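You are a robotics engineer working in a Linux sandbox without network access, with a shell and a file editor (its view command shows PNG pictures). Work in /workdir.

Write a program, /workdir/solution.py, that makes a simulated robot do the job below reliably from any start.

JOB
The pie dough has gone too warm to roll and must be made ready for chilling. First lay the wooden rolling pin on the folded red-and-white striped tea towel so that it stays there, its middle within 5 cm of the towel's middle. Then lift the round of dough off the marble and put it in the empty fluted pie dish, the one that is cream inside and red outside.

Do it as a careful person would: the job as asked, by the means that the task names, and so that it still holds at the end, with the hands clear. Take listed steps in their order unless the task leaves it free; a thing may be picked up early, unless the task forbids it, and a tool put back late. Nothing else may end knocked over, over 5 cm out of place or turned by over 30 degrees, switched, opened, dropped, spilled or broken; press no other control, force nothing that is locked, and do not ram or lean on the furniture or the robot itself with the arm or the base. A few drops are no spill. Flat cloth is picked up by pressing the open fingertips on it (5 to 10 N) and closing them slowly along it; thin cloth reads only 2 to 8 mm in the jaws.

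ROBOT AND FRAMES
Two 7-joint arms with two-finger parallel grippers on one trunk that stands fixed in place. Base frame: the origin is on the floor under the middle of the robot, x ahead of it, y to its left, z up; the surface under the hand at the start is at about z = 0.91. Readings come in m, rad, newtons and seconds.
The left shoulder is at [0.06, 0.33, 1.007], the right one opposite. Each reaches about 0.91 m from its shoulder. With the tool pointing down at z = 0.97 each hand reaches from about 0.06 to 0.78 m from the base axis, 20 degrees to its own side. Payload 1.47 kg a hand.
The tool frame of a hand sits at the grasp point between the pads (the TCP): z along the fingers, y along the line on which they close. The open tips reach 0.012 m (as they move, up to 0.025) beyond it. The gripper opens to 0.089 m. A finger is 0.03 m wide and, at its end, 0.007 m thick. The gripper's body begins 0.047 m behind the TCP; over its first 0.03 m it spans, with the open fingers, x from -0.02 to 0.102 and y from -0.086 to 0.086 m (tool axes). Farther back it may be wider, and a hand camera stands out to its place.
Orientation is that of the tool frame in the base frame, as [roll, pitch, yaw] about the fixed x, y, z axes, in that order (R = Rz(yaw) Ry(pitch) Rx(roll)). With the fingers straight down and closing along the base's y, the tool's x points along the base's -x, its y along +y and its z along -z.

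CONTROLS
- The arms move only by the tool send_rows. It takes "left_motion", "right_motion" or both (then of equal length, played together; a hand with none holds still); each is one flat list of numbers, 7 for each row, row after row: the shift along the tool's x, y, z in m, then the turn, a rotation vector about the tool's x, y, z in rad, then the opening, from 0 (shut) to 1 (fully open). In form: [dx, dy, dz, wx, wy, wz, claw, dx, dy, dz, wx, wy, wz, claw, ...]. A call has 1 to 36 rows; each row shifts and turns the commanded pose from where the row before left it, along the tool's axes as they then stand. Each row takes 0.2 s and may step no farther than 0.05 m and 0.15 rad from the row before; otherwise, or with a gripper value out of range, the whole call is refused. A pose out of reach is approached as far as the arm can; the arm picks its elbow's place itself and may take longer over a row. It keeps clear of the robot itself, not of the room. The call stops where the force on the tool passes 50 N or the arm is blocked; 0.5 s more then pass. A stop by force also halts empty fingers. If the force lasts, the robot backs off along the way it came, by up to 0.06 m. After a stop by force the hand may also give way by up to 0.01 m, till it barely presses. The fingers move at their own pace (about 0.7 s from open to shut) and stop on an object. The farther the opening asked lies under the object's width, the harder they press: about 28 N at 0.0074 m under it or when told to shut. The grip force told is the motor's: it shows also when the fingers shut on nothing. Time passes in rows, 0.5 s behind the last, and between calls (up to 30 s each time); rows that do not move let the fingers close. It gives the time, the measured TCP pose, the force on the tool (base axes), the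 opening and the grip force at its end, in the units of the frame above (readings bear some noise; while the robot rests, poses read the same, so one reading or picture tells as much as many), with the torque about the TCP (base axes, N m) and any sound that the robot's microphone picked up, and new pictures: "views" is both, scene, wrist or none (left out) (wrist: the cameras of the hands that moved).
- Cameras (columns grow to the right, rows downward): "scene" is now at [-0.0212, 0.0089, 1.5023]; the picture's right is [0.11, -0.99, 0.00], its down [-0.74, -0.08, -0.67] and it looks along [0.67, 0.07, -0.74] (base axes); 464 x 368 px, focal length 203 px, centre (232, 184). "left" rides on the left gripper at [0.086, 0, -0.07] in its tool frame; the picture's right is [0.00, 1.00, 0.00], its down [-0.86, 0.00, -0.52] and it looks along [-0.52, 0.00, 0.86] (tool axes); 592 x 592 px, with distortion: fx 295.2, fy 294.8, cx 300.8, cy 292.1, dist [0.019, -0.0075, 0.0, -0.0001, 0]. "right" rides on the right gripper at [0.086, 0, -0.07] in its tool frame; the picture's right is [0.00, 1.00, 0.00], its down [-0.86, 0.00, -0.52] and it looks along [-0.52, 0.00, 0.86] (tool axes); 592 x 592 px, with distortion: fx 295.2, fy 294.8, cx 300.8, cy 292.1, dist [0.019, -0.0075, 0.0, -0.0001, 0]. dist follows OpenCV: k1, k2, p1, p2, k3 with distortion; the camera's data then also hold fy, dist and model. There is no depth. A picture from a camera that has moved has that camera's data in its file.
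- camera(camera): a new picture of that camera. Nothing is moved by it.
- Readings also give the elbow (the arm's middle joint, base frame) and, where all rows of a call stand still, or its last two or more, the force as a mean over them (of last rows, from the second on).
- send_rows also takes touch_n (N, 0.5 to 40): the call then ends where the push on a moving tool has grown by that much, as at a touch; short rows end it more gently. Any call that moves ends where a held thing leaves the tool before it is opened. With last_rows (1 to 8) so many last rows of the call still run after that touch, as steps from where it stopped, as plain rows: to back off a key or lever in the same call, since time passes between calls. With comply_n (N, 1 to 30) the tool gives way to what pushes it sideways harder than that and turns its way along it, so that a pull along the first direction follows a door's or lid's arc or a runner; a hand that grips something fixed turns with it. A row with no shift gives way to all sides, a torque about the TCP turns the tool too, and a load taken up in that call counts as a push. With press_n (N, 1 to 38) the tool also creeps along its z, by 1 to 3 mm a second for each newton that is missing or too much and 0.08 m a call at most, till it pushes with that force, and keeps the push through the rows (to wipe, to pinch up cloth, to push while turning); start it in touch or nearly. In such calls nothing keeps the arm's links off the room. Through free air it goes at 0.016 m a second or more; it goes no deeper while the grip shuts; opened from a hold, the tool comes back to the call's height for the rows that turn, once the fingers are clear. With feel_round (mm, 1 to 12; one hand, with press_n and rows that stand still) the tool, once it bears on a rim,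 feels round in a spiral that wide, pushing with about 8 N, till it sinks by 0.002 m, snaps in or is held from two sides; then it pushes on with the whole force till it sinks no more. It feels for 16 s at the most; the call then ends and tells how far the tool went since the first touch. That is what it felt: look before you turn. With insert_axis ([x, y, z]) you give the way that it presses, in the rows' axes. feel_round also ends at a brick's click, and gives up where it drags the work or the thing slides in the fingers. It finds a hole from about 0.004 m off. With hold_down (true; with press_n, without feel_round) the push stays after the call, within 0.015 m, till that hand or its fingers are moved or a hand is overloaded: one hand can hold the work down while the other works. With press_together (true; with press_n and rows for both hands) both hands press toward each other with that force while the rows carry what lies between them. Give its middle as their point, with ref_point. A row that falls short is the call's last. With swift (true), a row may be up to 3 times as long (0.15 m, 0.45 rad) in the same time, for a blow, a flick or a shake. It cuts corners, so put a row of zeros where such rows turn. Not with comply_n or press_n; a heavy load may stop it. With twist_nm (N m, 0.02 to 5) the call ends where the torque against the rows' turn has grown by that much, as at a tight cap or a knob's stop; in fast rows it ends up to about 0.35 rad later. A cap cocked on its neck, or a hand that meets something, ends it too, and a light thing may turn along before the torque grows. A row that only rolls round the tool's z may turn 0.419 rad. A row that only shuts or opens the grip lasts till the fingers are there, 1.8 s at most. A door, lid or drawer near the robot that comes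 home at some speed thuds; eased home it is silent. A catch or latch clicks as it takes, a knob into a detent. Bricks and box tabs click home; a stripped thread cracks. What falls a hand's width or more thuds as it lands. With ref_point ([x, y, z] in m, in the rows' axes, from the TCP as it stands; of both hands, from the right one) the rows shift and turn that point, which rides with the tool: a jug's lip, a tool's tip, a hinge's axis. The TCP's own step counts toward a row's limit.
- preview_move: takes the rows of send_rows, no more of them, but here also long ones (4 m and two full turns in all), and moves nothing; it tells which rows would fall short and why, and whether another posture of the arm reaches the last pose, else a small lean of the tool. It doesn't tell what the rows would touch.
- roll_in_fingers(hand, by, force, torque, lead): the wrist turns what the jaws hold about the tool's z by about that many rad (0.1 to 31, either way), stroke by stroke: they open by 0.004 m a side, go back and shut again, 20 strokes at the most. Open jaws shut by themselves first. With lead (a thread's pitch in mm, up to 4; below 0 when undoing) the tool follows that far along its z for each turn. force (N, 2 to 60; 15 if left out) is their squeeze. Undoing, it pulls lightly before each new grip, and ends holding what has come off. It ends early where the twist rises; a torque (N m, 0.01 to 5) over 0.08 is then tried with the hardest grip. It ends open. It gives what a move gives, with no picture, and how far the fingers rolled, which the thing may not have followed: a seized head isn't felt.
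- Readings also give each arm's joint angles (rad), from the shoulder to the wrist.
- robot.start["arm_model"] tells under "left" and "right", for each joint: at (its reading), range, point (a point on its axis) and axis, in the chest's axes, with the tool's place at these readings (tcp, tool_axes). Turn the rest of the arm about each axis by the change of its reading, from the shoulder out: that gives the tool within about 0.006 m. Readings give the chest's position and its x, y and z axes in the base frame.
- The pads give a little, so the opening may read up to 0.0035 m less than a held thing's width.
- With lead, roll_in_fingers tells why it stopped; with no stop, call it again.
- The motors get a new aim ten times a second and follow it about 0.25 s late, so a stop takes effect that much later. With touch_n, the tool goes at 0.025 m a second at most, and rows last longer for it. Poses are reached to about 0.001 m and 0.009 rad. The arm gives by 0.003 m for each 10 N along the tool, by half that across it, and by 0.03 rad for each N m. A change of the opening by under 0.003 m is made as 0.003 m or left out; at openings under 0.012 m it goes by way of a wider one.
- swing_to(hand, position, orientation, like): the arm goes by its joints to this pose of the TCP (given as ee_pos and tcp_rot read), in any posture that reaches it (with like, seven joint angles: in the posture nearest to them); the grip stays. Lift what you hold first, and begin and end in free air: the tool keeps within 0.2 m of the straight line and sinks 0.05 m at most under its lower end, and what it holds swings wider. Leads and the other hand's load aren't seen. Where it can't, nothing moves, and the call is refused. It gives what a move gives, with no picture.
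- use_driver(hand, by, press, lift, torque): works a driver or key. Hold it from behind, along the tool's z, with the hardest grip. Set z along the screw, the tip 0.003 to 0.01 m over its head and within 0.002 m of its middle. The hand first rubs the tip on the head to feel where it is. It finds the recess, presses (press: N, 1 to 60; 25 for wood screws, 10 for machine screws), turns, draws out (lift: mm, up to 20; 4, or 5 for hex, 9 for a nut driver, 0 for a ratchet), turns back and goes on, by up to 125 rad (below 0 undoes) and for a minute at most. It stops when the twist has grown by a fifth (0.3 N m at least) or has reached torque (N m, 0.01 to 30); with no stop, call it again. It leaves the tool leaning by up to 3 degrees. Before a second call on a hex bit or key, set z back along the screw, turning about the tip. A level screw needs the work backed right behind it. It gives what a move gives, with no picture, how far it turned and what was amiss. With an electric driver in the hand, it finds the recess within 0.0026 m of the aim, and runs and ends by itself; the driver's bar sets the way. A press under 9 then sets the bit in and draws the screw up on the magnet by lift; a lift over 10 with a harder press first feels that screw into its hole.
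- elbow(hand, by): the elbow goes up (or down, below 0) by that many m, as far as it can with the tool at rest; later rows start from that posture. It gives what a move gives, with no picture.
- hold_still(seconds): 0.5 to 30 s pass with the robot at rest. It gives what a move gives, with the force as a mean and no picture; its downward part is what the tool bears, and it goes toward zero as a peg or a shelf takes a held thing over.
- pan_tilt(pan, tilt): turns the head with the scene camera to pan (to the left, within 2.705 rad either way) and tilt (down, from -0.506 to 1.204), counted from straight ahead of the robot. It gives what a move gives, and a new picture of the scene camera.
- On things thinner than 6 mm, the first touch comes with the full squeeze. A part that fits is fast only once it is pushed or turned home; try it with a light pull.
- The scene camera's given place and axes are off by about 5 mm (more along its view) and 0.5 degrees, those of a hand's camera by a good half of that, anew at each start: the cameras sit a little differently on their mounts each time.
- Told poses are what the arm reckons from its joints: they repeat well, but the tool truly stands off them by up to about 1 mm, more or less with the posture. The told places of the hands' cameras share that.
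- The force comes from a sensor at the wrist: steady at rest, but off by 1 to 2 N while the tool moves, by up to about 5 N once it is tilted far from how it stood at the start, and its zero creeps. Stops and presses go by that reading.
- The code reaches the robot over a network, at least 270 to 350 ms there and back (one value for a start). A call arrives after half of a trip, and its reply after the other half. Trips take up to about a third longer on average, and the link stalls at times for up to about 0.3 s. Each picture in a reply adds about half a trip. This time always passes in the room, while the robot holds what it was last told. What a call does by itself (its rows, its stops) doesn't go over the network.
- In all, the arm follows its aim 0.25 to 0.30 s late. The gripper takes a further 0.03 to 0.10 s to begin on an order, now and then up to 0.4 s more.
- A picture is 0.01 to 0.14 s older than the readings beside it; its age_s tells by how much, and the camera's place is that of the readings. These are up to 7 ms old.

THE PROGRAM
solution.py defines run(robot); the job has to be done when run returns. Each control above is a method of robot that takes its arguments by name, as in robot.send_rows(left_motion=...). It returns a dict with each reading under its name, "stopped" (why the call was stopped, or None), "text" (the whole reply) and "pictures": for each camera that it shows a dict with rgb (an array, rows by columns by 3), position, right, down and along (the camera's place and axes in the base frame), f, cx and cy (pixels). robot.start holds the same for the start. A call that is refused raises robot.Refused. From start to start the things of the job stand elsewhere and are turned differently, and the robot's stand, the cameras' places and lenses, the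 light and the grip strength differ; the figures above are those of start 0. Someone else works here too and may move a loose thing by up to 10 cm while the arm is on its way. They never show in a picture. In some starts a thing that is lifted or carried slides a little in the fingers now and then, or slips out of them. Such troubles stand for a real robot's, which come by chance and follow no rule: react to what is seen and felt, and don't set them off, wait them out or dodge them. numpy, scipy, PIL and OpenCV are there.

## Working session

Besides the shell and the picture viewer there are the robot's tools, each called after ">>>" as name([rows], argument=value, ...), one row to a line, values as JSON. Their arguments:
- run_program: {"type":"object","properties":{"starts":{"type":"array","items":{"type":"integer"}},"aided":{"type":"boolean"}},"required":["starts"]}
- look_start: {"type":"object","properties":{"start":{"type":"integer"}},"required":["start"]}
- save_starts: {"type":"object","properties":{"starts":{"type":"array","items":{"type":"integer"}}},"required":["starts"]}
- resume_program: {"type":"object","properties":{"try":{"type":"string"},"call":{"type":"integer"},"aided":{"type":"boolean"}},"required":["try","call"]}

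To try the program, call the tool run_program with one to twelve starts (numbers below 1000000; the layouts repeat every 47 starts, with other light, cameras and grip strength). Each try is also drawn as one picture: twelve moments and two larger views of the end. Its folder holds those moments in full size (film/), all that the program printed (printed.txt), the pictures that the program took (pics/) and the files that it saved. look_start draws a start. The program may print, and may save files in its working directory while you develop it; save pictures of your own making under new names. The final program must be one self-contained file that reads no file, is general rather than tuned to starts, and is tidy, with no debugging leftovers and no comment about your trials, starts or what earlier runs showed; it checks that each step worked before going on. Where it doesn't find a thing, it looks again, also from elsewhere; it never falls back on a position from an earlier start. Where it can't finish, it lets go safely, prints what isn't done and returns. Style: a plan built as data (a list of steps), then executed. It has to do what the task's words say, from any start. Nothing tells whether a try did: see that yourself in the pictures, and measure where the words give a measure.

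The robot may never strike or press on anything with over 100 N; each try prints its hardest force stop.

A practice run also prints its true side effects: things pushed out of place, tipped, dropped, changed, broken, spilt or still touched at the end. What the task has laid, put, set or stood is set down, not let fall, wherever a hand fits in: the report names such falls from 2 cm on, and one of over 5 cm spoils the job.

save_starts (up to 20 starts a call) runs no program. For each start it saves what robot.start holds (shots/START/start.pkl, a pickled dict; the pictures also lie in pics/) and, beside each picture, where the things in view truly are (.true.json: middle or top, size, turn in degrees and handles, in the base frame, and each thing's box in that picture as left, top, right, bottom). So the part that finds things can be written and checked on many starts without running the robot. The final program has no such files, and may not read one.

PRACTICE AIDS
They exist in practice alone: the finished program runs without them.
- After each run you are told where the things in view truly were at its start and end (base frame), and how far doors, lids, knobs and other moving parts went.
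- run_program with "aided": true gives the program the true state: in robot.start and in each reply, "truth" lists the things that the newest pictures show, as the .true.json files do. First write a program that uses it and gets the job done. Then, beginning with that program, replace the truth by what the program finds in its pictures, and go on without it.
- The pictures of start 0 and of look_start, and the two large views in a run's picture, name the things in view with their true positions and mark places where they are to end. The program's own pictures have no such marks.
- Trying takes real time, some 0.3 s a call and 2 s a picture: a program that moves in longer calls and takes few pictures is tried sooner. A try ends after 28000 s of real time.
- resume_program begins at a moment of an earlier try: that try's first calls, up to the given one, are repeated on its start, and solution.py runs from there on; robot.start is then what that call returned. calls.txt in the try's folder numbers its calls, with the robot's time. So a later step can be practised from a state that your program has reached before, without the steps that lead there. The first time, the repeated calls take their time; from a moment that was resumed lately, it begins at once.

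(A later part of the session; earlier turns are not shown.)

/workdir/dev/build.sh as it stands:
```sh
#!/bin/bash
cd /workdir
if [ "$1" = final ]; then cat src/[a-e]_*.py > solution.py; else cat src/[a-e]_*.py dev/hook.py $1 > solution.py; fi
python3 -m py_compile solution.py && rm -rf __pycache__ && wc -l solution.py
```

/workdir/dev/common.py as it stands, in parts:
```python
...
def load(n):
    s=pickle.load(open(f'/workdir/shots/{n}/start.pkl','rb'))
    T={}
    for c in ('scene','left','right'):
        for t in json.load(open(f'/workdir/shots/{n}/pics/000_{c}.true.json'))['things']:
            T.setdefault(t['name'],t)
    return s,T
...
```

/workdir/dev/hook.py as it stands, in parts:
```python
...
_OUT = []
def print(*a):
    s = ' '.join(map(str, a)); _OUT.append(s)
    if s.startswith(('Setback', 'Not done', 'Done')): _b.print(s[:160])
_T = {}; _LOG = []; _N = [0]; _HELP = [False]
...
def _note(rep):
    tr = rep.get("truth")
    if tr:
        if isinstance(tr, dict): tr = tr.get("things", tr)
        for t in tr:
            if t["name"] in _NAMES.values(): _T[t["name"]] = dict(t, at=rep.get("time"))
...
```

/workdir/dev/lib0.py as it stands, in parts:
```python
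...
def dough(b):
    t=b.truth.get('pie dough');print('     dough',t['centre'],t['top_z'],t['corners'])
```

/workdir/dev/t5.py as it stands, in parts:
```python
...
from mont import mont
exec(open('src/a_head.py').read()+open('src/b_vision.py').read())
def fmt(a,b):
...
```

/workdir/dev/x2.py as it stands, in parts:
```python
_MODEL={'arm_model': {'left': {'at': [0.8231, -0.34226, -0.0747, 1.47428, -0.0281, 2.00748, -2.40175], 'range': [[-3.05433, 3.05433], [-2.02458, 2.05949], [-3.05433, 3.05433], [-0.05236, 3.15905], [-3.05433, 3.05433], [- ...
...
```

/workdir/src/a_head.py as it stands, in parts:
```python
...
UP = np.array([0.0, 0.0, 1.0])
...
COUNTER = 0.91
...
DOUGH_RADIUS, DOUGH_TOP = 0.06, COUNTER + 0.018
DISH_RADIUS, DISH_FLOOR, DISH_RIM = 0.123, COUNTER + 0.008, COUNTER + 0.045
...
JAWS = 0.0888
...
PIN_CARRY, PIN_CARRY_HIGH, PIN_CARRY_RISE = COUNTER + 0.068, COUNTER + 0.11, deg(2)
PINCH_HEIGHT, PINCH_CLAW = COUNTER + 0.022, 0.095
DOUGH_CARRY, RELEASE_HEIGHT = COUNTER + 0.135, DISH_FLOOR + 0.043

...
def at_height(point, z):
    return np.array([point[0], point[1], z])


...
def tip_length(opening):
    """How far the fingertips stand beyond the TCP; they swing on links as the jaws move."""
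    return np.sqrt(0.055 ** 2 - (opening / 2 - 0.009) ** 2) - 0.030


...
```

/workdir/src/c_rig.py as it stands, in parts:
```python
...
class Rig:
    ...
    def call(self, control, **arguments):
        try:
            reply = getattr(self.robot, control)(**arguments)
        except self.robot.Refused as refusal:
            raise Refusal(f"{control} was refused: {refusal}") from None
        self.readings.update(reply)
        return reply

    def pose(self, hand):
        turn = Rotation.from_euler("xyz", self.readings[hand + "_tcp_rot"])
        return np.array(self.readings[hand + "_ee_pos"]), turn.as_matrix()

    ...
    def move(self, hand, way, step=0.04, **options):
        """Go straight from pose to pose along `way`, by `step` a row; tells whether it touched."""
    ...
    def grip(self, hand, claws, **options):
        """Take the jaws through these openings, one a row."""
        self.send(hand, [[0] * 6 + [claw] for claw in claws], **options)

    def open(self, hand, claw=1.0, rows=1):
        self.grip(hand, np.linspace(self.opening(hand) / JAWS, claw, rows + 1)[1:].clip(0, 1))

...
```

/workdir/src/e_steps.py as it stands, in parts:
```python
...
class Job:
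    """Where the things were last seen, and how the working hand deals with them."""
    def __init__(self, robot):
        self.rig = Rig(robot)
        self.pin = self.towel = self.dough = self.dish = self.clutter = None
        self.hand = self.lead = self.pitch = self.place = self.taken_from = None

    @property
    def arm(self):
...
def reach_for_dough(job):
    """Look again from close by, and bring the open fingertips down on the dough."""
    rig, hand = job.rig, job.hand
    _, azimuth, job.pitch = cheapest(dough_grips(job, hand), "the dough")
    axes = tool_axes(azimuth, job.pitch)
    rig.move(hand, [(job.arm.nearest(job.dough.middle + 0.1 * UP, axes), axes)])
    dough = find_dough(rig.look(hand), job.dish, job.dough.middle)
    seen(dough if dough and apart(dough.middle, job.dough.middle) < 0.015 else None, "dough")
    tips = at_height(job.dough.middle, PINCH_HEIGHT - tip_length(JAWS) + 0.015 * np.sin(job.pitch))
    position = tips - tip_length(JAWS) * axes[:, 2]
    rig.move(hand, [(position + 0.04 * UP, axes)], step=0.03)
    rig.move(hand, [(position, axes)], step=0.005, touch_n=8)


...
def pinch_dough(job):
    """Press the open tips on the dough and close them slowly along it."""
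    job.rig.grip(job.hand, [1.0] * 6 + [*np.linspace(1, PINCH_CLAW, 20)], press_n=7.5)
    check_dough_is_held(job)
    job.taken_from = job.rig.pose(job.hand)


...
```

View /workdir/dev/m1.png

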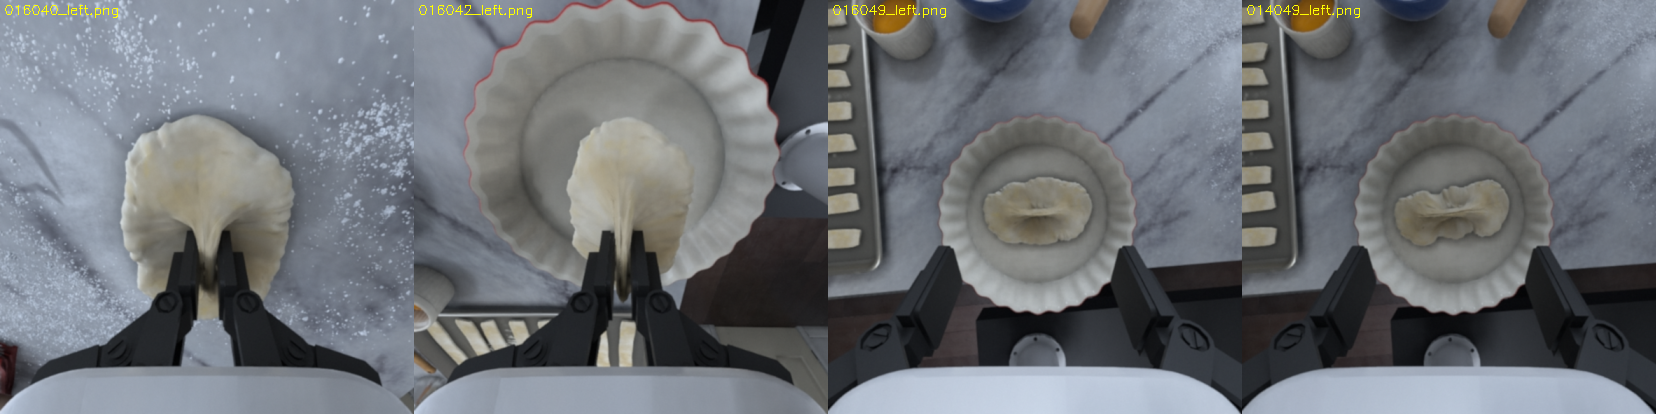

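```bash
cd /workdir && python3 - <<'EOF'
p='src/a_head.py';s=open(p).read()
s=s.replace("""PINCH_HEIGHT, PINCH_CLAW = COUNTER + 0.022, 0.095
DOUGH_CARRY, RELEASE_HEIGHT = COUNTER + 0.135, DISH_FLOOR + 0.043""","""PINCH_SPAN, PINCH_GAP, PINCH_HEIGHT = 0.062, 0.0075, COUNTER + 0.03
DOUGH_CARRY, RELEASE_HEIGHT = COUNTER + 0.135, DISH_FLOOR + 0.036""")
open(p,'w').write(s)
p='src/e_steps.py';s=open(p).read()
s=s.replace("""        self.hand = self.lead = self.pitch = self.place = self.taken_from = None
""","""        self.hand = self.lead = self.pitch = self.place = self.taken_from = None
        self.span = PINCH_SPAN
""")
s=s.replace("""    tips = at_height(job.dough.middle, PINCH_HEIGHT - tip_length(JAWS) + 0.015 * np.sin(job.pitch))
    position = tips - tip_length(JAWS) * axes[:, 2]
    rig.move(hand, [(position + 0.04 * UP, axes)], step=0.03)
""","""    tips = at_height(job.dough.middle, DOUGH_TOP - 0.008 + 0.015 * np.sin(job.pitch))
    position = tips - tip_length(job.span) * axes[:, 2]
    rig.open(hand, job.span / JAWS)
    rig.move(hand, [(position + 0.04 * UP, axes)], step=0.03)
""")
s=s.replace('''    """Press the open tips on the dough and close them slowly along it."""
    job.rig.grip(job.hand, [1.0] * 6 + [*np.linspace(1, PINCH_CLAW, 20)], press_n=7.5)
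''','''    """Press the open tips on the dough and close them slowly along it; a second pinch takes a wider fold."""
    gaps = np.r_[[job.span] * 6, np.linspace(job.span, PINCH_GAP, int(job.span / 0.0043))]
    job.span = JAWS
    job.rig.grip(job.hand, gaps / JAWS, press_n=7.5)
''')
open(p,'w').write(s)
EOF
dev/build.sh; cat > dev/sum.py <<'EOF'
import sys,glob,json,re,numpy as np
for r in sorted(sum((glob.glob('/workdir/runs/'+p) for p in sys.argv[1].split(',')),[]),key=lambda r:(r.split('_start')[0],int(r.split('start')[-1]))):
    try: log=json.load(open(r+'/log.json'))
    except Exception: print(r,'no log');continue
    T=log[-1]['truth']
    if not T: print(r.split('/')[-1],'unaided');continue
    c=lambda n:np.array(T[n]['centre'])
    g=[(e['step'],min(e['hands'].values(),key=lambda H:H[0][2])) for e in log if e['step'] in('pinch_dough','carry_dough') and e['control']!='camera']
    moved=[]
    for n in T:
        prev=None
        for e in log:
            if n in e['truth']:
                x=np.array(e['truth'][n]['centre'])
                held=(n=='rolling pin' and e['step'] in('lift_pin','carry_pin','set_pin_down')) or (n=='pie dough' and e['step'] in('pinch_dough','carry_dough','set_dough_down'))
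                if prev is not None and not held and np.linalg.norm(x-prev)>0.005: moved.append('%s@%d(%s)%s'%(n.split()[-1],e['call'],e['step'],np.round(1000*(x-prev)).astype(int)))
                prev=x
    print('%-13s calls %d pin %2.0f dough %2.0f top %.3f'%(r.split('/')[-1],len(log),1000*np.hypot(*(c('rolling pin')-c('folded tea towel'))[:2]),1000*np.hypot(*(c('pie dough')-c('pie dish'))[:2]),T['pie dough']['top_z']),'grip',' '.join('%.1f/%.0f'%(1000*H[2],H[5]) for s,H in g),'elbow %.2f'%min(H[4][2] for e in log for H in e['hands'].values()),*moved)
    for l in open(r+'/printed.txt'):
        if not l.startswith('Done'): print('     ',l.strip()[:170])
EOF
```

```text
1068 solution.py
```

>>> run_program(starts=[2,3,5,6,7,8], aided=true)

```text
start 2: the program ran to its end; ended at 109 s after 52 calls; force stops 0; side effects: none; picture: runs/017_start2/film.png
truly, at the start (base frame, m): rolling pin middle [0.664, -0.181, 0.942], turned -91.0 degrees; folded tea towel middle [0.884, -0.092, 0.918], turned -62.0 degrees; pie dough middle [0.662, -0.129, 0.918]; pie dish middle [0.548, 0.251, 0.932], turned 175.0 degrees
truly, at the end (base frame, m): rolling pin middle [0.877, -0.101, 0.947], turned -132.0 degrees; folded tea towel middle [0.884, -0.092, 0.918], turned -62.0 degrees; pie dough middle [0.542, 0.256, 0.927]; pie dish middle [0.548, 0.251, 0.932], turned 175.0 degrees; pastry strip middle [0.486, 0.646, 0.916]; pastry strip middle [0.533, 0.646, 0.916]; front left hob knob middle [0.538, -0.678, 0.924], turned to 0.0 degrees (shut 0.0, open 180.0); oven mode dial middle [0.374, -0.612, 0.817], turned to 0.0 degrees (shut 0.0, open 270.0); pastry strip middle [0.577, 0.649, 0.916]
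truly, parts that move: front left hob knob turns from 0 (shut) to 180 (open) degrees: 0 at the start, 0 to 0 on the way, 0 at the end; oven mode dial turns from 0 (shut) to 270 (open) degrees: 0 at the start, 0 to 0 on the way, 0 at the end; baking unit top drawer slides from 0 (shut) to 420 (open) mm: 0 at the start, 0 to 0 on the way, 0 at the end
Done.

start 3: the program ran to its end; ended at 139 s after 66 calls; force stops 0; side effects: none; picture: runs/017_start3/film.png
truly, at the start (base frame, m): rolling pin middle [0.614, -0.131, 0.942], turned -92.0 degrees; folded tea towel middle [0.804, -0.198, 0.918], turned 151.0 degrees; pie dough middle [0.612, -0.079, 0.918]; pie dish middle [0.545, 0.313, 0.932], turned -92.0 degrees
truly, at the end (base frame, m): rolling pin middle [0.793, -0.2, 0.947], turned -147.0 degrees; folded tea towel middle [0.804, -0.198, 0.918], turned 151.0 degrees; pie dough middle [0.541, 0.315, 0.931]; pie dish middle [0.545, 0.313, 0.932], turned -92.0 degrees; front left hob knob middle [0.488, -0.628, 0.924], turned to 0.0 degrees (shut 0.0, open 180.0); pastry strip middle [0.436, 0.696, 0.916]; pastry strip middle [0.483, 0.696, 0.916]; back left hob knob middle [0.488, -0.718, 0.924], turned to 0.0 degrees (shut 0.0, open 180.0); pastry strip middle [0.527, 0.699, 0.916]; oven mode dial middle [0.324, -0.562, 0.817], turned to 0.0 degrees (shut 0.0, open 270.0)
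truly, parts that move: front left hob knob turns from 0 (shut) to 180 (open) degrees: 0 at the start, 0 to 0 on the way, 0 at the end; oven mode dial turns from 0 (shut) to 270 (open) degrees: 0 at the start, 0 to 0 on the way, 0 at the end; back left hob knob turns from 0 (shut) to 180 (open) degrees: 0 at the start, 0 to 0 on the way, 0 at the end; baking unit top drawer slides from 0 (shut) to 420 (open) mm: 0 at the start, 0 to 0 on the way, 0 at the end; baking unit middle drawer slides from 0 (shut) to 420 (open) mm: 0 at the start, 0 to 0 on the way, 0 at the end
Setback while trying to put the dough in the pie dish: stopped in row 6 (left hand): the held thing left the tool; the commanded pose is now the measured one.
Done.

start 5: the program ran to its end; ended at 146 s after 69 calls; force stops 0; side effects: none; picture: runs/017_start5/film.png
truly, at the start (base frame, m): rolling pin middle [0.564, -0.281, 0.942], turned -92.0 degrees; folded tea towel middle [0.9, -0.272, 0.918], turned 76.0 degrees; pie dough middle [0.562, -0.229, 0.918]; pie dish middle [0.458, 0.137, 0.932], turned 173.0 degrees
truly, at the end (base frame, m): rolling pin middle [0.893, -0.276, 0.947], turned -136.0 degrees; folded tea towel middle [0.901, -0.271, 0.918], turned 76.0 degrees; pie dough middle [0.457, 0.135, 0.93]; pie dish middle [0.458, 0.137, 0.932], turned 173.0 degrees; pastry strip middle [0.386, 0.546, 0.916]; pastry strip middle [0.433, 0.546, 0.916]; pastry strip middle [0.477, 0.549, 0.916]; pastry strip middle [0.526, 0.546, 0.916]; baking sheet middle [0.55, 0.548, 0.919], turned 0.0 degrees; front left hob knob middle [0.438, -0.778, 0.924], turned to 0.0 degrees (shut 0.0, open 180.0); pastry strip middle [0.574, 0.543, 0.916]
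truly, parts that move: front left hob knob turns from 0 (shut) to 180 (open) degrees: 0 at the start, 0 to 0 on the way, 0 at the end; baking unit top drawer slides from 0 (shut) to 420 (open) mm: 0 at the start, 0 to 0 on the way, 0 at the end; baking unit middle drawer slides from 0 (shut) to 420 (open) mm: 0 at the start, 0 to 0 on the way, 0 at the end
Setback while trying to put the dough in the pie dish: stopped in row 6 (right hand): the held thing left the tool; the commanded pose is now the measured one.
Done.

start 6: the program ran to its end; ended at 128 s after 66 calls; force stops 0; side effects: none; picture: runs/017_start6/film.png
truly, at the start (base frame, m): rolling pin middle [0.614, -0.131, 0.942], turned -92.0 degrees; folded tea towel middle [0.872, -0.036, 0.918], turned 145.0 degrees; pie dough middle [0.612, -0.079, 0.918]; pie dish middle [0.525, 0.298, 0.932], turned -163.0 degrees
truly, at the end (base frame, m): rolling pin middle [0.863, -0.039, 0.947], turned -127.0 degrees; folded tea towel middle [0.872, -0.036, 0.918], turned 145.0 degrees; pie dough middle [0.524, 0.296, 0.93]; pie dish middle [0.525, 0.298, 0.932], turned -163.0 degrees; front left hob knob middle [0.488, -0.628, 0.924], turned to 0.0 degrees (shut 0.0, open 180.0); pastry strip middle [0.436, 0.696, 0.916]; pastry strip middle [0.483, 0.696, 0.916]; back left hob knob middle [0.488, -0.718, 0.924], turned to 0.0 degrees (shut 0.0, open 180.0); pastry strip middle [0.527, 0.699, 0.916]; oven mode dial middle [0.324, -0.562, 0.817], turned to 0.0 degrees (shut 0.0, open 270.0)
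truly, parts that move: front left hob knob turns from 0 (shut) to 180 (open) degrees: 0 at the start, 0 to 0 on the way, 0 at the end; oven mode dial turns from 0 (shut) to 270 (open) degrees: 0 at the start, 0 to 0 on the way, 0 at the end; back left hob knob turns from 0 (shut) to 180 (open) degrees: 0 at the start, 0 to 0 on the way, 0 at the end; baking unit top drawer slides from 0 (shut) to 420 (open) mm: 0 at the start, 0 to 0 on the way, 0 at the end
Setback while trying to put the dough in the pie dish: stopped in row 5 (left hand): the held thing left the tool; the commanded pose is now the measured one.
Done.

start 7: the program ran to its end; ended at 138 s after 66 calls; force stops 0; side effects: none; picture: runs/017_start7/film.png
truly, at the start (base frame, m): rolling pin middle [0.664, -0.131, 0.942], turned -92.0 degrees; folded tea towel middle [0.867, -0.08, 0.918], turned 36.0 degrees; pie dough middle [0.662, -0.079, 0.918]; pie dish middle [0.519, 0.34, 0.932], turned 105.0 degrees; front left hob knob middle [0.538, -0.628, 0.924], turned to 0.0 degrees (shut 0.0, open 180.0); back left hob knob middle [0.538, -0.718, 0.924], turned to 0.0 degrees (shut 0.0, open 180.0); oven mode dial middle [0.374, -0.562, 0.817], turned to 0.0 degrees (shut 0.0, open 270.0); back right hob knob middle [0.538, -0.808, 0.924], turned to 0.0 degrees (shut 0.0, open 180.0); front right hob knob middle [0.538, -0.898, 0.924], turned to 0.0 degrees (shut 0.0, open 180.0)
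truly, at the end (base frame, m): rolling pin middle [0.861, -0.082, 0.947], turned -122.0 degrees; folded tea towel middle [0.867, -0.08, 0.918], turned 36.0 degrees; pie dough middle [0.518, 0.341, 0.931]; pie dish middle [0.519, 0.34, 0.932], turned 105.0 degrees; pastry strip middle [0.486, 0.696, 0.916]; front left hob knob middle [0.538, -0.628, 0.924], turned to 0.0 degrees (shut 0.0, open 180.0); pastry strip middle [0.533, 0.696, 0.916]; back left hob knob middle [0.538, -0.718, 0.924], turned to 0.0 degrees (shut 0.0, open 180.0); oven mode dial middle [0.374, -0.562, 0.817], turned to 0.0 degrees (shut 0.0, open 270.0)
truly, parts that move: front left hob knob turns from 0 (shut) to 180 (open) degrees: 0 at the start, 0 to 0 on the way, 0 at the end; back left hob knob turns from 0 (shut) to 180 (open) degrees: 0 at the start, 0 to 0 on the way, 0 at the end; oven mode dial turns from 0 (shut) to 270 (open) degrees: 0 at the start, 0 to 0 on the way, 0 at the end; back right hob knob turns from 0 (shut) to 180 (open) degrees: 0 at the start, 0 to 0 on the way, 0 at the end; front right hob knob turns from 0 (shut) to 180 (open) degrees: 0 at the start, 0 to 0 on the way, 0 at the end; baking unit top drawer slides from 0 (shut) to 420 (open) mm: 0 at the start, 0 to 0 on the way, 0 at the end; baking unit middle drawer slides from 0 (shut) to 420 (open) mm: 0 at the start, 0 to 0 on the way, 0 at the end
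Setback while trying to put the dough in the pie dish: stopped in row 7 (left hand): the held thing left the tool; the commanded pose is now the measured one.
Done.

start 8: the program ran to its end; ended at 101 s after 50 calls; force stops 0; side effects: none; picture: runs/017_start8/film.png
truly, at the start (base frame, m): rolling pin middle [0.614, -0.131, 0.942], turned -91.0 degrees; folded tea towel middle [0.838, -0.235, 0.918], turned -129.0 degrees; pie dough middle [0.612, -0.079, 0.918]; pie dish middle [0.474, 0.311, 0.932], turned 178.0 degrees
truly, at the end (base frame, m): rolling pin middle [0.833, -0.232, 0.947], turned -156.0 degrees; folded tea towel middle [0.838, -0.235, 0.918], turned -129.0 degrees; pie dough middle [0.474, 0.311, 0.927]; pie dish middle [0.474, 0.311, 0.932], turned 178.0 degrees; front left hob knob middle [0.488, -0.628, 0.924], turned to 0.0 degrees (shut 0.0, open 180.0); pastry strip middle [0.436, 0.696, 0.916]; pastry strip middle [0.483, 0.696, 0.916]; back left hob knob middle [0.488, -0.718, 0.924], turned to 0.0 degrees (shut 0.0, open 180.0); pastry strip middle [0.527, 0.699, 0.916]; oven mode dial middle [0.324, -0.562, 0.817], turned to 0.0 degrees (shut 0.0, open 270.0)
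truly, parts that move: front left hob knob turns from 0 (shut) to 180 (open) degrees: 0 at the start, 0 to 0 on the way, 0 at the end; back left hob knob turns from 0 (shut) to 180 (open) degrees: 0 at the start, 0 to 0 on the way, 0 at the end; oven mode dial turns from 0 (shut) to 270 (open) degrees: 0 at the start, 0 to 0 on the way, 0 at the end; baking unit top drawer slides from 0 (shut) to 420 (open) mm: 0 at the start, 0 to 0 on the way, 0 at the end
Done.
```

```bash
cd /workdir && python3 dev/sum.py '017*'; for s in 3 5 6 7; do grep -B6 -A1 "left the tool" runs/017_start$s/debug.txt | grep -v "^Setback" | cut -c1-250 | sed 's/pin \[.*dough \[/dough [/' | head -8; echo; done
```

```text
017_start2    calls 52 pin 11 dough  8 top 0.961 grip 10.8/9 9.4/4 elbow 1.13
017_start3    calls 66 pin 11 dough  4 top 0.999 grip 8.8/11 7.6/0 88.4/0 88.4/0 9.2/16 8.0/12 elbow 1.16
      Setback while trying to put the dough in the pie dish: stopped in row 6 (left hand): the held thing left the tool; the commanded pose is now the measured one.
017_start5    calls 69 pin  9 dough  2 top 0.973 grip 10.3/10 6.8/0 88.9/0 88.9/0 11.2/13 9.9/9 elbow 1.11
      Setback while trying to put the dough in the pie dish: stopped in row 6 (right hand): the held thing left the tool; the commanded pose is now the measured one.
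017_start6    calls 66 pin  9 dough  2 top 0.974 grip 9.1/12 7.9/0 88.8/0 88.8/0 11.3/16 10.1/9 elbow 1.12
      Setback while trying to put the dough in the pie dish: stopped in row 5 (left hand): the held thing left the tool; the commanded pose is now the measured one.
017_start7    calls 66 pin  6 dough  1 top 0.997 grip 8.8/11 8.0/0 88.7/0 88.7/0 10.9/20 9.5/11 elbow 1.13
      Setback while trying to put the dough in the pie dish: stopped in row 7 (left hand): the held thing left the tool; the commanded pose is now the measured one.
017_start8    calls 50 pin  6 dough  0 top 0.961 grip 10.9/9 8.8/4 elbow 1.17
   33 t 64.9 send_ l p[ 0.593 -0.065  1.028] F[ 0.2  0.4 -0.1] w0.0619 g0.1 e1.18 q[ 0.6  0.8  0.1  0.8 -0.   1.6 -0.4] 
   34 t 66.5 send_ l p[ 0.609 -0.075  0.98 ] F[ 0.3  0.5 -0.4] w0.0619 g0.2 e1.16 q[ 0.6  0.8  0.1  0.8 -0.   1.5 -0.4] 
   35 t 69.0 send_ l p[ 0.61  -0.076  0.945] F[0.1 0.1 3.7] w0.0624 g1.0 e1.17 q[ 0.6  0.8  0.1  0.9 -0.   1.4 -0.4] 
reach_for_dough@35 [0.1s] dough [-1  3] az91 ([0.611, -0.079, 0.918] top 0.927) | dish [-5  3] | pitch 2
   36 t 75.7 send_ l p[ 0.611 -0.076  0.943] F[ 0.3 -0.3  7.4] w0.0088 g10.8 e1.17 q[ 0.6  0.8  0.1  1.  -0.   1.3 -0.4] 
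pinch_dough@36 [0.0s] dough [-2  4] az91 ([0.612, -0.08, 0.919] top 0.943) | dish [-5  3] | pitch 2
   37 t 78.1 send_ l p[0.592 0.023 1.036] F[ 0.2 -0.1 -0.2] w0.0076 g0.0 e1.24 q[ 0.5  0.5  0.1  1.2 -0.   1.5 -0.5] stopped in row 6 (left hand): the held thing left the tool; the commanded pose is now the 
carry_dough@37 [0.0s] dough [  7 -40] az91 ([0.603, -0.036, 0.919] top 0.954) | dish [-5  3] | pitch 0

   34 t 70.4 send_ r p[ 0.566 -0.23   1.028] F[0. 0. 0.] w0.0616 g0.0 e1.29 q[-0.   0.1  0.2  1.7 -0.   1.3  1.8] 
   35 t 71.7 send_ r p[ 0.567 -0.23   0.981] F[-0.2 -0.1  0.1] w0.0616 g0.1 e1.29 q[-0.   0.1  0.2  1.8 -0.   1.2  1.8] 
   36 t 74.3 send_ r p[ 0.568 -0.23   0.943] F[-0.2 -0.2  5.6] w0.0620 g1.5 e1.29 q[-0.   0.2  0.2  1.9 -0.1  1.1  1.8] 
reach_for_dough@36 [0.1s] dough [5 0] az93 ([0.562, -0.229, 0.918] top 0.927) | dish [ 2 -3] | pitch 0
   37 t 79.4 send_ r p[ 0.569 -0.23   0.943] F[-0.5  0.1  7.2] w0.0103 g10.3 e1.28 q[-0.   0.2  0.2  1.9 -0.1  1.1  1.8] 
pinch_dough@37 [0.0s] dough [3 0] az93 ([0.564, -0.229, 0.919] top 0.939) | dish [ 2 -3] | pitch 0
   38 t 81.4 send_ r p[ 0.542 -0.147  1.041] F[-0.3 -0.7 -0.1] w0.0068 g0.2 e1.29 q[ 0.1  0.1  0.3  1.7 -0.   1.3  1.8] stopped in row 6 (right hand): the held thing left the tool; the commanded pose is now the
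carry_dough@38 [0.0s] dough [  5 -15] az93 ([0.562, -0.214, 0.919] top 0.945) | dish [ 2 -3] | pitch 0

   33 t 62.1 send_ l p[ 0.595 -0.064  1.029] F[ 0.1 -0.4 -0.3] w0.0619 g0.2 e1.19 q[ 0.6  0.7  0.1  0.8 -0.   1.5 -0.9] 
   34 t 63.3 send_ l p[ 0.61  -0.076  0.982] F[-0.4 -0.7  0.2] w0.0619 g0.0 e1.17 q[ 0.6  0.8  0.1  0.8 -0.   1.5 -0.9] 
   35 t 66.0 send_ l p[ 0.61  -0.076  0.944] F[-0.2 -0.3  3.4] w0.0624 g0.5 e1.18 q[ 0.5  0.8  0.1  1.  -0.   1.3 -0.9] 
reach_for_dough@35 [0.1s] dough [-2  3] az94 ([0.612, -0.08, 0.918] top 0.927) | dish [-3  2] | pitch 4
   36 t 71.2 send_ l p[ 0.611 -0.076  0.942] F[-0.1  0.1  7.6] w0.0091 g11.9 e1.18 q[ 0.5  0.8  0.1  1.  -0.   1.3 -0.9] 
pinch_dough@36 [0.0s] dough [-3  3] az94 ([0.613, -0.08, 0.919] top 0.940) | dish [-3  2] | pitch 4
   37 t 73.0 send_ l p[ 0.596 -0.013  1.028] F[-0.2  0.  -0.7] w0.0079 g0.1 e1.22 q[ 0.5  0.6  0.1  1.1 -0.   1.5 -0.9] stopped in row 5 (left hand): the held thing left the tool; the commanded pose is now the 
carry_dough@37 [0.0s] dough [1 9] az94 ([0.609, -0.086, 0.919] top 0.944) | dish [-3  2] | pitch 0

   33 t 66.6 send_ l p[ 0.641 -0.07   1.028] F[-0.1  0.2  0.3] w0.0621 g0.1 e1.18 q[ 0.5  0.8  0.1  0.8  0.   1.4 -0.4] 
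   34 t 67.9 send_ l p[ 0.655 -0.077  0.983] F[0.2 0.1 0.2] w0.0621 g0.1 e1.17 q[ 0.5  0.8  0.1  0.8  0.   1.3 -0.5] 
   35 t 70.6 send_ l p[ 0.656 -0.078  0.946] F[0.1 0.2 2.8] w0.0621 g0.8 e1.17 q[ 0.5  0.8  0.1  1.   0.   1.2 -0.5] 
reach_for_dough@35 [0.1s] dough [-4 -2] az94 ([0.662, -0.079, 0.918] top 0.927) | dish [-3 -2] | pitch 12
   36 t 77.5 send_ l p[ 0.657 -0.079  0.944] F[0.3 0.8 7.4] w0.0088 g11.3 e1.17 q[ 0.5  0.8  0.1  1.   0.   1.2 -0.5] 
pinch_dough@36 [0.0s] dough [-5  0] az94 ([0.663, -0.081, 0.919] top 0.945) | dish [-3 -2] | pitch 12
   37 t 80.0 send_ l p[0.618 0.039 1.039] F[ 0.   0.3 -0.1] w0.0080 g0.0 e1.25 q[ 0.4  0.5  0.1  1.3  0.   1.3 -0.6] stopped in row 7 (left hand): the held thing left the tool; the commanded pose is now the 
carry_dough@37 [0.0s] dough [ 25 -62] az94 ([0.633, -0.019, 0.92] top 0.957) | dish [-3 -2] | pitch 0
```

```bash
cd /workdir && cat dev/model.py > dev/x2.py; cat >> dev/x2.py <<'EOF'
def _d(tag):
    t=_T['pie dough'];_OUT[-1]=_OUT[-1][:75]+' %s %s %s'%(t['centre'],t['top_z'],np.array(t['corners'])[:,2])
def run(robot):
    for k,v in _MODEL.items(): robot.start.setdefault(k,v)
    _note(robot.start);job=Job(robot);rig=job.rig;h='left';rig.claws[h]=PINCH_GAP/JAWS
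    p,ax=rig.pose(h)
    try:
        for z in np.arange(1,9)*0.012:
            rig.move(h,[(p+z*UP,ax)],step=0.0031);_d(z)
        for k in range(3):
            rig.call('hold_still',seconds=3);rig.move(h,[(p+z*UP,ax)]);_d(z)
    except Setback as e: print(e)
    _b.print('\n'.join(_OUT))
EOF
dev/build.sh dev/x2.py
```

```text
1083 solution.py
```

>>> resume_program(try="017_start7", call=36, aided=true)

```text
start 7: the program ran to its end; ended at 80 s after 1 calls; force stops 0; side effects: dough is still touched; picture: runs/018_start7/film.png
truly, at the start (base frame, m): rolling pin middle [0.664, -0.131, 0.942], turned -92.0 degrees; folded tea towel middle [0.867, -0.08, 0.918], turned 36.0 degrees; pie dough middle [0.662, -0.079, 0.918]; pie dish middle [0.519, 0.34, 0.932], turned 105.0 degrees; front left hob knob middle [0.538, -0.628, 0.924], turned to 0.0 degrees (shut 0.0, open 180.0); back left hob knob middle [0.538, -0.718, 0.924], turned to 0.0 degrees (shut 0.0, open 180.0); oven mode dial middle [0.374, -0.562, 0.817], turned to 0.0 degrees (shut 0.0, open 270.0); back right hob knob middle [0.538, -0.808, 0.924], turned to 0.0 degrees (shut 0.0, open 180.0); front right hob knob middle [0.538, -0.898, 0.924], turned to 0.0 degrees (shut 0.0, open 180.0)
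truly, at the end (base frame, m): rolling pin middle [0.861, -0.082, 0.947], turned -122.0 degrees; folded tea towel middle [0.867, -0.08, 0.918], turned 36.0 degrees; pie dough middle [0.662, -0.08, 0.919]; pie dish middle [0.519, 0.34, 0.932], turned 105.0 degrees; baking unit top drawer middle [0.631, 0.04, 0.744], slid to 0.0 (shut 0.0, open 0.42); front left hob knob middle [0.538, -0.628, 0.924], turned to 0.0 degrees (shut 0.0, open 180.0); back left hob knob middle [0.538, -0.718, 0.924], turned to 0.0 degrees (shut 0.0, open 180.0); oven mode dial middle [0.374, -0.562, 0.817], turned to 0.0 degrees (shut 0.0, open 270.0); flour bowl middle [0.83, 0.33, 0.944], turned -90.0 degrees
truly, parts that move: front left hob knob turns from 0 (shut) to 180 (open) degrees: 0 at the start, 0 to 0 on the way, 0 at the end; back left hob knob turns from 0 (shut) to 180 (open) degrees: 0 at the start, 0 to 0 on the way, 0 at the end; oven mode dial turns from 0 (shut) to 270 (open) degrees: 0 at the start, 0 to 0 on the way, 0 at the end; back right hob knob turns from 0 (shut) to 180 (open) degrees: 0 at the start, 0 to 0 on the way, 0 at the end; front right hob knob turns from 0 (shut) to 180 (open) degrees: 0 at the start, 0 to 0 on the way, 0 at the end; baking unit top drawer slides from 0 (shut) to 420 (open) mm: 0 at the start, 0 to 0 on the way, 0 at the end
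    1 t 79.8 send_ l p[ 0.656 -0.078  0.949] F[ 0.2  0.4 -0.4] w0.0109 g0.1 e1.17 q[ 0.5  0.8  0.1  0.9  0.   1.2 -0.5] stopped in row 4 (left hand): the held thing left the tool; the commanded pose is now the 
stopped in row 4 (left hand): the held thing left the tool; the commanded pose is now the measured one
```

```bash
cd /workdir && cat dev/model.py > dev/x2.py; cat >> dev/x2.py <<'EOF'
def run(robot):
    c=PINCH_GAP/JAWS
    def P(tag,r):
        t=[x for x in r.get('truth',[]) if x['name']=='pie dough']
        _b.print(tag,'t%.2f z%.4f w%.4f g%.1f Fz%.1f'%(r['time'],r['left_ee_pos'][2],r['left_gripper_width'],r['left_grasp_force'],r['left_ft_force'][2]),t and (t[0]['centre'][2],t[0]['top_z']),(r.get('stopped') or '')[:60])
    P('start',robot.start)
    P('hold',robot.hold_still(seconds=0.5))
    P('hold',robot.hold_still(seconds=0.5))
    for k in range(3): P('tiny',robot.send_rows(left_motion=[0,0,-0.0005,0,0,0,c]))
    for k in range(8): P('up',robot.send_rows(left_motion=[0,0,-0.003,0,0,0,c]*2))
EOF
dev/build.sh dev/x2.py
```

```text
1080 solution.py
```

>>> resume_program(try="017_start7", call=36, aided=true)

```text
start 7: the program ran to its end; ended at 94 s after 13 calls; force stops 0; side effects: dough is still touched; picture: runs/019_start7/film.png
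truly, at the start (base frame, m): rolling pin middle [0.664, -0.131, 0.942], turned -92.0 degrees; folded tea towel middle [0.867, -0.08, 0.918], turned 36.0 degrees; pie dough middle [0.662, -0.079, 0.918]; pie dish middle [0.519, 0.34, 0.932], turned 105.0 degrees; front left hob knob middle [0.538, -0.628, 0.924], turned to 0.0 degrees (shut 0.0, open 180.0); back left hob knob middle [0.538, -0.718, 0.924], turned to 0.0 degrees (shut 0.0, open 180.0); oven mode dial middle [0.374, -0.562, 0.817], turned to 0.0 degrees (shut 0.0, open 270.0); back right hob knob middle [0.538, -0.808, 0.924], turned to 0.0 degrees (shut 0.0, open 180.0); front right hob knob middle [0.538, -0.898, 0.924], turned to 0.0 degrees (shut 0.0, open 180.0)
truly, at the end (base frame, m): rolling pin middle [0.861, -0.082, 0.947], turned -122.0 degrees; folded tea towel middle [0.867, -0.08, 0.918], turned 36.0 degrees; pie dough middle [0.655, -0.073, 0.936]; pie dish middle [0.519, 0.34, 0.932], turned 105.0 degrees; baking unit top drawer middle [0.631, 0.04, 0.744], slid to 0.0 (shut 0.0, open 0.42); front left hob knob middle [0.538, -0.628, 0.924], turned to 0.0 degrees (shut 0.0, open 180.0); back left hob knob middle [0.538, -0.718, 0.924], turned to 0.0 degrees (shut 0.0, open 180.0); oven mode dial middle [0.374, -0.562, 0.817], turned to 0.0 degrees (shut 0.0, open 270.0)
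truly, parts that move: front left hob knob turns from 0 (shut) to 180 (open) degrees: 0 at the start, 0 to 0 on the way, 0 at the end; back left hob knob turns from 0 (shut) to 180 (open) degrees: 0 at the start, 0 to 0 on the way, 0 at the end; oven mode dial turns from 0 (shut) to 270 (open) degrees: 0 at the start, 0 to 0 on the way, 0 at the end; back right hob knob turns from 0 (shut) to 180 (open) degrees: 0 at the start, 0 to 0 on the way, 0 at the end; front right hob knob turns from 0 (shut) to 180 (open) degrees: 0 at the start, 0 to 0 on the way, 0 at the end; baking unit top drawer slides from 0 (shut) to 420 (open) mm: 0 at the start, 0 to 0 on the way, 0 at the end
start t77.50 z0.9436 w0.0088 g11.2 Fz7.4 (0.919, 0.945) 
hold t78.90 z0.9435 w0.0083 g9.3 Fz7.3 (0.919, 0.948) 
hold t80.20 z0.9434 w0.0053 g21.3 Fz7.2 (0.919, 0.951) 
tiny t81.50 z0.9434 w0.0080 g6.2 Fz6.4 (0.919, 0.954) 
tiny t82.60 z0.9433 w0.0080 g6.1 Fz6.3 (0.919, 0.955) 
tiny t83.70 z0.9435 w0.0077 g6.4 Fz5.4 (0.919, 0.956) 
up t85.10 z0.9444 w0.0077 g5.7 Fz1.7 (0.919, 0.96) 
up t86.40 z0.9495 w0.0071 g5.0 Fz-1.4 (0.921, 0.967) 
up t87.70 z0.9551 w0.0071 g4.6 Fz-1.5 (0.923, 0.975) 
up t89.00 z0.9613 w0.0071 g4.4 Fz-2.3 (0.925, 0.983) 
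up t90.30 z0.9671 w0.0068 g4.6 Fz-2.1 (0.927, 0.99) 
up t91.70 z0.9731 w0.0068 g3.4 Fz-2.0 (0.93, 0.997) 
up t93.00 z0.9788 w0.0068 g3.9 Fz-2.2 (0.933, 1.004) 
up t94.30 z0.9847 w0.0068 g3.5 Fz-1.9 (0.936, 1.012)
```

```bash
cd /workdir && grep -A1 "^reach_for_dough" runs/017*/debug.txt runs/014*/debug.txt -B1 | grep -E "send_" | awk '{print $1,$2,$3,$4,$(NF-12),$(NF-11),$(NF-10),$(NF-9)}' | cut -c6-100 | head -0; python3 - <<'EOF'
import glob,re
for f in sorted(glob.glob('/workdir/runs/01[47]*/debug.txt')):
    L=open(f).read().split('\n');out=[]
    for i,l in enumerate(L):
        if l.startswith('pinch_dough'):
            g=lambda s:(float(re.search(r' t *([\d.]+)',s)[1]),re.search(r'w[\d.]+ g[\d.]+',s)[0])
            a,b,c=g(L[i-3]),g(L[i-1]),g(L[i+1]);out.append('%.1fs %s -> %s'%(b[0]-a[0],b[1],c[1]))
    print(f.split('/')[3],out)
EOF
cat dev/model.py > dev/x2.py; cat >> dev/x2.py <<'EOF'
def run(robot):
    c=PINCH_GAP/JAWS
    def P(tag,r):
        _b.print(tag,'t%.2f z%.4f w%.4f g%.1f Fz%.1f'%(r['time'],r['left_ee_pos'][2],r['left_gripper_width'],r['left_grasp_force'],r['left_ft_force'][2]),(r.get('stopped') or '')[:60])
        return r
    P('start',robot.start);_b.print(robot.start['text'][:200])
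    for k in range(7): P('cam',robot.camera(camera='scene'))
    r=P('tiny',robot.send_rows(left_motion=[0,0,-0.0005,0,0,0,c]));_b.print(r['text'][:200])
    for k in range(5): P('cam',robot.camera(camera='scene'))
    P('hold',robot.hold_still(seconds=0.5));P('hold',robot.hold_still(seconds=0.5))
    for k in range(2): P('cam',robot.camera(camera='scene'))
EOF
dev/build.sh dev/x2.py
```

```text
014_start0 ['6.3s w0.0126 g14.9 -> w0.0104 g6.3']
014_start1 ['10.0s w0.0129 g13.2 -> w0.0105 g7.3']
014_start16 ['9.4s w0.0099 g12.2 -> w0.0084 g8.4']
014_start18 ['6.9s w0.0123 g11.7 -> w0.0101 g5.9']
014_start24 ['7.3s w0.0112 g11.3 -> w0.0101 g7.0']
014_start4 ['10.4s w0.0120 g12.7 -> w0.0104 g6.2']
017_start2 ['7.2s w0.0108 g9.4 -> w0.0094 g4.3']
017_start3 ['6.7s w0.0088 g10.8 -> w0.0076 g0.0', '6.9s w0.0092 g15.5 -> w0.0080 g12.5']
017_start5 ['5.1s w0.0103 g10.3 -> w0.0068 g0.2', '7.1s w0.0112 g12.9 -> w0.0099 g9.2']
017_start6 ['5.2s w0.0091 g11.9 -> w0.0079 g0.1', '7.0s w0.0113 g15.5 -> w0.0101 g9.4']
017_start7 ['6.9s w0.0088 g11.3 -> w0.0080 g0.0', '6.3s w0.0109 g19.6 -> w0.0095 g11.3']
017_start8 ['4.8s w0.0109 g9.2 -> w0.0088 g4.3']
1081 solution.py
```

>>> resume_program(try="017_start7", call=36)

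```text
start 7: the program crashed; ended at 78 s after 1 calls; force stops 0; side effects: dough is still touched; picture: runs/020_start7/film.png
truly, at the start (base frame, m): rolling pin middle [0.664, -0.131, 0.942], turned -92.0 degrees; folded tea towel middle [0.867, -0.08, 0.918], turned 36.0 degrees; pie dough middle [0.662, -0.079, 0.918]; pie dish middle [0.519, 0.34, 0.932], turned 105.0 degrees; front left hob knob middle [0.538, -0.628, 0.924], turned to 0.0 degrees (shut 0.0, open 180.0); back left hob knob middle [0.538, -0.718, 0.924], turned to 0.0 degrees (shut 0.0, open 180.0); oven mode dial middle [0.374, -0.562, 0.817], turned to 0.0 degrees (shut 0.0, open 270.0); back right hob knob middle [0.538, -0.808, 0.924], turned to 0.0 degrees (shut 0.0, open 180.0); front right hob knob middle [0.538, -0.898, 0.924], turned to 0.0 degrees (shut 0.0, open 180.0)
truly, at the end (base frame, m): rolling pin middle [0.861, -0.082, 0.947], turned -122.0 degrees; folded tea towel middle [0.867, -0.08, 0.918], turned 36.0 degrees; pie dough middle [0.663, -0.081, 0.919]; pie dish middle [0.519, 0.34, 0.932], turned 105.0 degrees; baking unit top drawer middle [0.631, 0.04, 0.744], slid to 0.0 (shut 0.0, open 0.42); front left hob knob middle [0.538, -0.628, 0.924], turned to 0.0 degrees (shut 0.0, open 180.0); back left hob knob middle [0.538, -0.718, 0.924], turned to 0.0 degrees (shut 0.0, open 180.0); oven mode dial middle [0.374, -0.562, 0.817], turned to 0.0 degrees (shut 0.0, open 270.0); flour bowl middle [0.83, 0.33, 0.944], turned -90.0 degrees
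truly, parts that move: front left hob knob turns from 0 (shut) to 180 (open) degrees: 0 at the start, 0 to 0 on the way, 0 at the end; back left hob knob turns from 0 (shut) to 180 (open) degrees: 0 at the start, 0 to 0 on the way, 0 at the end; oven mode dial turns from 0 (shut) to 270 (open) degrees: 0 at the start, 0 to 0 on the way, 0 at the end; back right hob knob turns from 0 (shut) to 180 (open) degrees: 0 at the start, 0 to 0 on the way, 0 at the end; front right hob knob turns from 0 (shut) to 180 (open) degrees: 0 at the start, 0 to 0 on the way, 0 at the end; baking unit top drawer slides from 0 (shut) to 420 (open) mm: 0 at the start, 0 to 0 on the way, 0 at the end
start t77.50 z0.9436 w0.0088 g11.2 Fz7.4 
time: 77.5
left_ee_pos: [0.6569, -0.0788, 0.9436]
left_tcp_rot: [-3.134, -0.216, -1.04]
left_ft_force: [0.3, 0.8, 7.4]
left_mean force: [-0.42, 0.73, 6.87]
left_moment: [-0.06, 0.02, 0.0]
left_gripper
Traceback (most recent call last):
  File "solution.py", line 1077, in run
    for k in range(7): P('cam',robot.camera(camera='scene'))
                       ~^^^^^^^^^^^^^^^^^^^^^^^^^^^^^^^^^^^^
  File "solution.py", line 1074, in P
    _b.print(tag,'t%.2f z%.4f w%.4f g%.1f Fz%.1f'%(r['time'],r['left_ee_pos'][2],r['left_gripper_width'],r['left_grasp_force'],r['left_ft_force'][2]),(r.get('stopped') or '')[:60])
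                                                   ~^^^^^^^^
KeyError: 'time'
```

```bash
cd /workdir && cat dev/model.py > dev/x2.py; cat >> dev/x2.py <<'EOF'
def run(robot):
    c=PINCH_GAP/JAWS;T=[robot.start['time']]
    def P(tag,r):
        _b.print(tag,'dt%.2f z%.4f w%.4f g%.1f Fz%.1f'%(r['time']-T[0],r['left_ee_pos'][2],r['left_gripper_width'],r['left_grasp_force'],r['left_ft_force'][2]),(r.get('stopped') or '')[:60]);T[0]=r['time']
        return r
    tiny=lambda c:P('tiny',robot.send_rows(left_motion=[0,0,-0.0003,0,0,0,c]))
    for k in range(5): tiny(c)
    for k in range(3): P('hold',robot.hold_still(seconds=0.5))
    tiny(c)
    P('open',robot.send_rows(left_motion=[0,0,0,0,0,0,0.7]+[0,0,-0.03,0,0,0,0.7]*3))
    for n in (14,13):
        P('ramp',robot.send_rows(left_motion=[x for g in np.linspace(0.062,0.0075,n) for x in [0,0,0,0,0,0,g/JAWS]]))
        tiny(c);tiny(c)
        for k in range(2): P('hold',robot.hold_still(seconds=0.5))
        tiny(c+0.001/JAWS);tiny(c+0.001/JAWS);tiny(c)
        P('open',robot.send_rows(left_motion=[0,0,0,0,0,0,0.7]))
EOF
dev/build.sh dev/x2.py
```

```text
1086 solution.py
```

>>> resume_program(try="017_start7", call=36)

```text
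start 7: the program ran to its end; ended at 119 s after 28 calls; force stops 0; side effects: none; picture: runs/021_start7/film.png
truly, at the start (base frame, m): rolling pin middle [0.664, -0.131, 0.942], turned -92.0 degrees; folded tea towel middle [0.867, -0.08, 0.918], turned 36.0 degrees; pie dough middle [0.662, -0.079, 0.918]; pie dish middle [0.519, 0.34, 0.932], turned 105.0 degrees; front left hob knob middle [0.538, -0.628, 0.924], turned to 0.0 degrees (shut 0.0, open 180.0); back left hob knob middle [0.538, -0.718, 0.924], turned to 0.0 degrees (shut 0.0, open 180.0); oven mode dial middle [0.374, -0.562, 0.817], turned to 0.0 degrees (shut 0.0, open 270.0); back right hob knob middle [0.538, -0.808, 0.924], turned to 0.0 degrees (shut 0.0, open 180.0); front right hob knob middle [0.538, -0.898, 0.924], turned to 0.0 degrees (shut 0.0, open 180.0)
truly, at the end (base frame, m): rolling pin middle [0.861, -0.082, 0.947], turned -122.0 degrees; folded tea towel middle [0.867, -0.08, 0.918], turned 36.0 degrees; pie dough middle [0.662, -0.081, 0.919]; pie dish middle [0.519, 0.34, 0.932], turned 105.0 degrees; baking unit top drawer middle [0.631, 0.04, 0.744], slid to 0.0 (shut 0.0, open 0.42); front left hob knob middle [0.538, -0.628, 0.924], turned to 0.0 degrees (shut 0.0, open 180.0); back left hob knob middle [0.538, -0.718, 0.924], turned to 0.0 degrees (shut 0.0, open 180.0); oven mode dial middle [0.374, -0.562, 0.817], turned to 0.0 degrees (shut 0.0, open 270.0)
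truly, parts that move: front left hob knob turns from 0 (shut) to 180 (open) degrees: 0 at the start, 0 to 0 on the way, 0 at the end; back left hob knob turns from 0 (shut) to 180 (open) degrees: 0 at the start, 0 to 0 on the way, 0 at the end; oven mode dial turns from 0 (shut) to 270 (open) degrees: 0 at the start, 0 to 0 on the way, 0 at the end; back right hob knob turns from 0 (shut) to 180 (open) degrees: 0 at the start, 0 to 0 on the way, 0 at the end; front right hob knob turns from 0 (shut) to 180 (open) degrees: 0 at the start, 0 to 0 on the way, 0 at the end; baking unit top drawer slides from 0 (shut) to 420 (open) mm: 0 at the start, 0 to 0 on the way, 0 at the end
tiny dt1.10 z0.9436 w0.0083 g9.2 Fz6.8 
tiny dt1.90 z0.9433 w0.0080 g7.1 Fz6.6 
tiny dt1.10 z0.9434 w0.0080 g6.8 Fz6.2 
tiny dt1.10 z0.9434 w0.0080 g6.5 Fz6.1 
tiny dt1.00 z0.9436 w0.0077 g6.4 Fz5.2 
hold dt1.40 z0.9436 w0.0077 g7.0 Fz5.3 
hold dt1.40 z0.9436 w0.0077 g6.2 Fz5.3 
hold dt1.40 z0.9436 w0.0077 g6.4 Fz5.4 
tiny dt1.10 z0.9436 w0.0077 g6.1 Fz5.3 
open dt3.00 z1.0253 w0.0624 g0.0 Fz-1.2 
ramp dt4.00 z1.0263 w0.0068 g0.0 Fz0.0 
tiny dt1.10 z1.0263 w0.0068 g0.2 Fz-0.1 
tiny dt1.10 z1.0272 w0.0068 g0.0 Fz-0.2 
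hold dt1.40 z1.0272 w0.0068 g0.1 Fz0.0 
hold dt1.30 z1.0272 w0.0068 g0.1 Fz-0.3 
tiny dt1.10 z1.0272 w0.0068 g0.0 Fz-0.2 
tiny dt1.10 z1.0272 w0.0068 g0.0 Fz-0.2 
tiny dt1.10 z1.0285 w0.0068 g0.0 Fz-0.2 
open dt1.50 z1.0281 w0.0621 g0.0 Fz-0.4 
ramp dt3.50 z1.0282 w0.0077 g0.1 Fz-0.3 
tiny dt1.20 z1.0281 w0.0077 g0.0 Fz-0.3 
tiny dt1.10 z1.0282 w0.0077 g0.0 Fz-0.3 
hold dt1.30 z1.0282 w0.0077 g0.1 Fz-0.2 
hold dt1.40 z1.0281 w0.0077 g0.1 Fz-0.3 
tiny dt1.00 z1.0282 w0.0077 g0.1 Fz-0.5 
tiny dt1.20 z1.0292 w0.0077 g0.1 Fz-0.4 
tiny dt1.10 z1.0291 w0.0077 g0.0 Fz-0.3 
open dt1.50 z1.0291 w0.0624 g0.0 Fz-0.5
```

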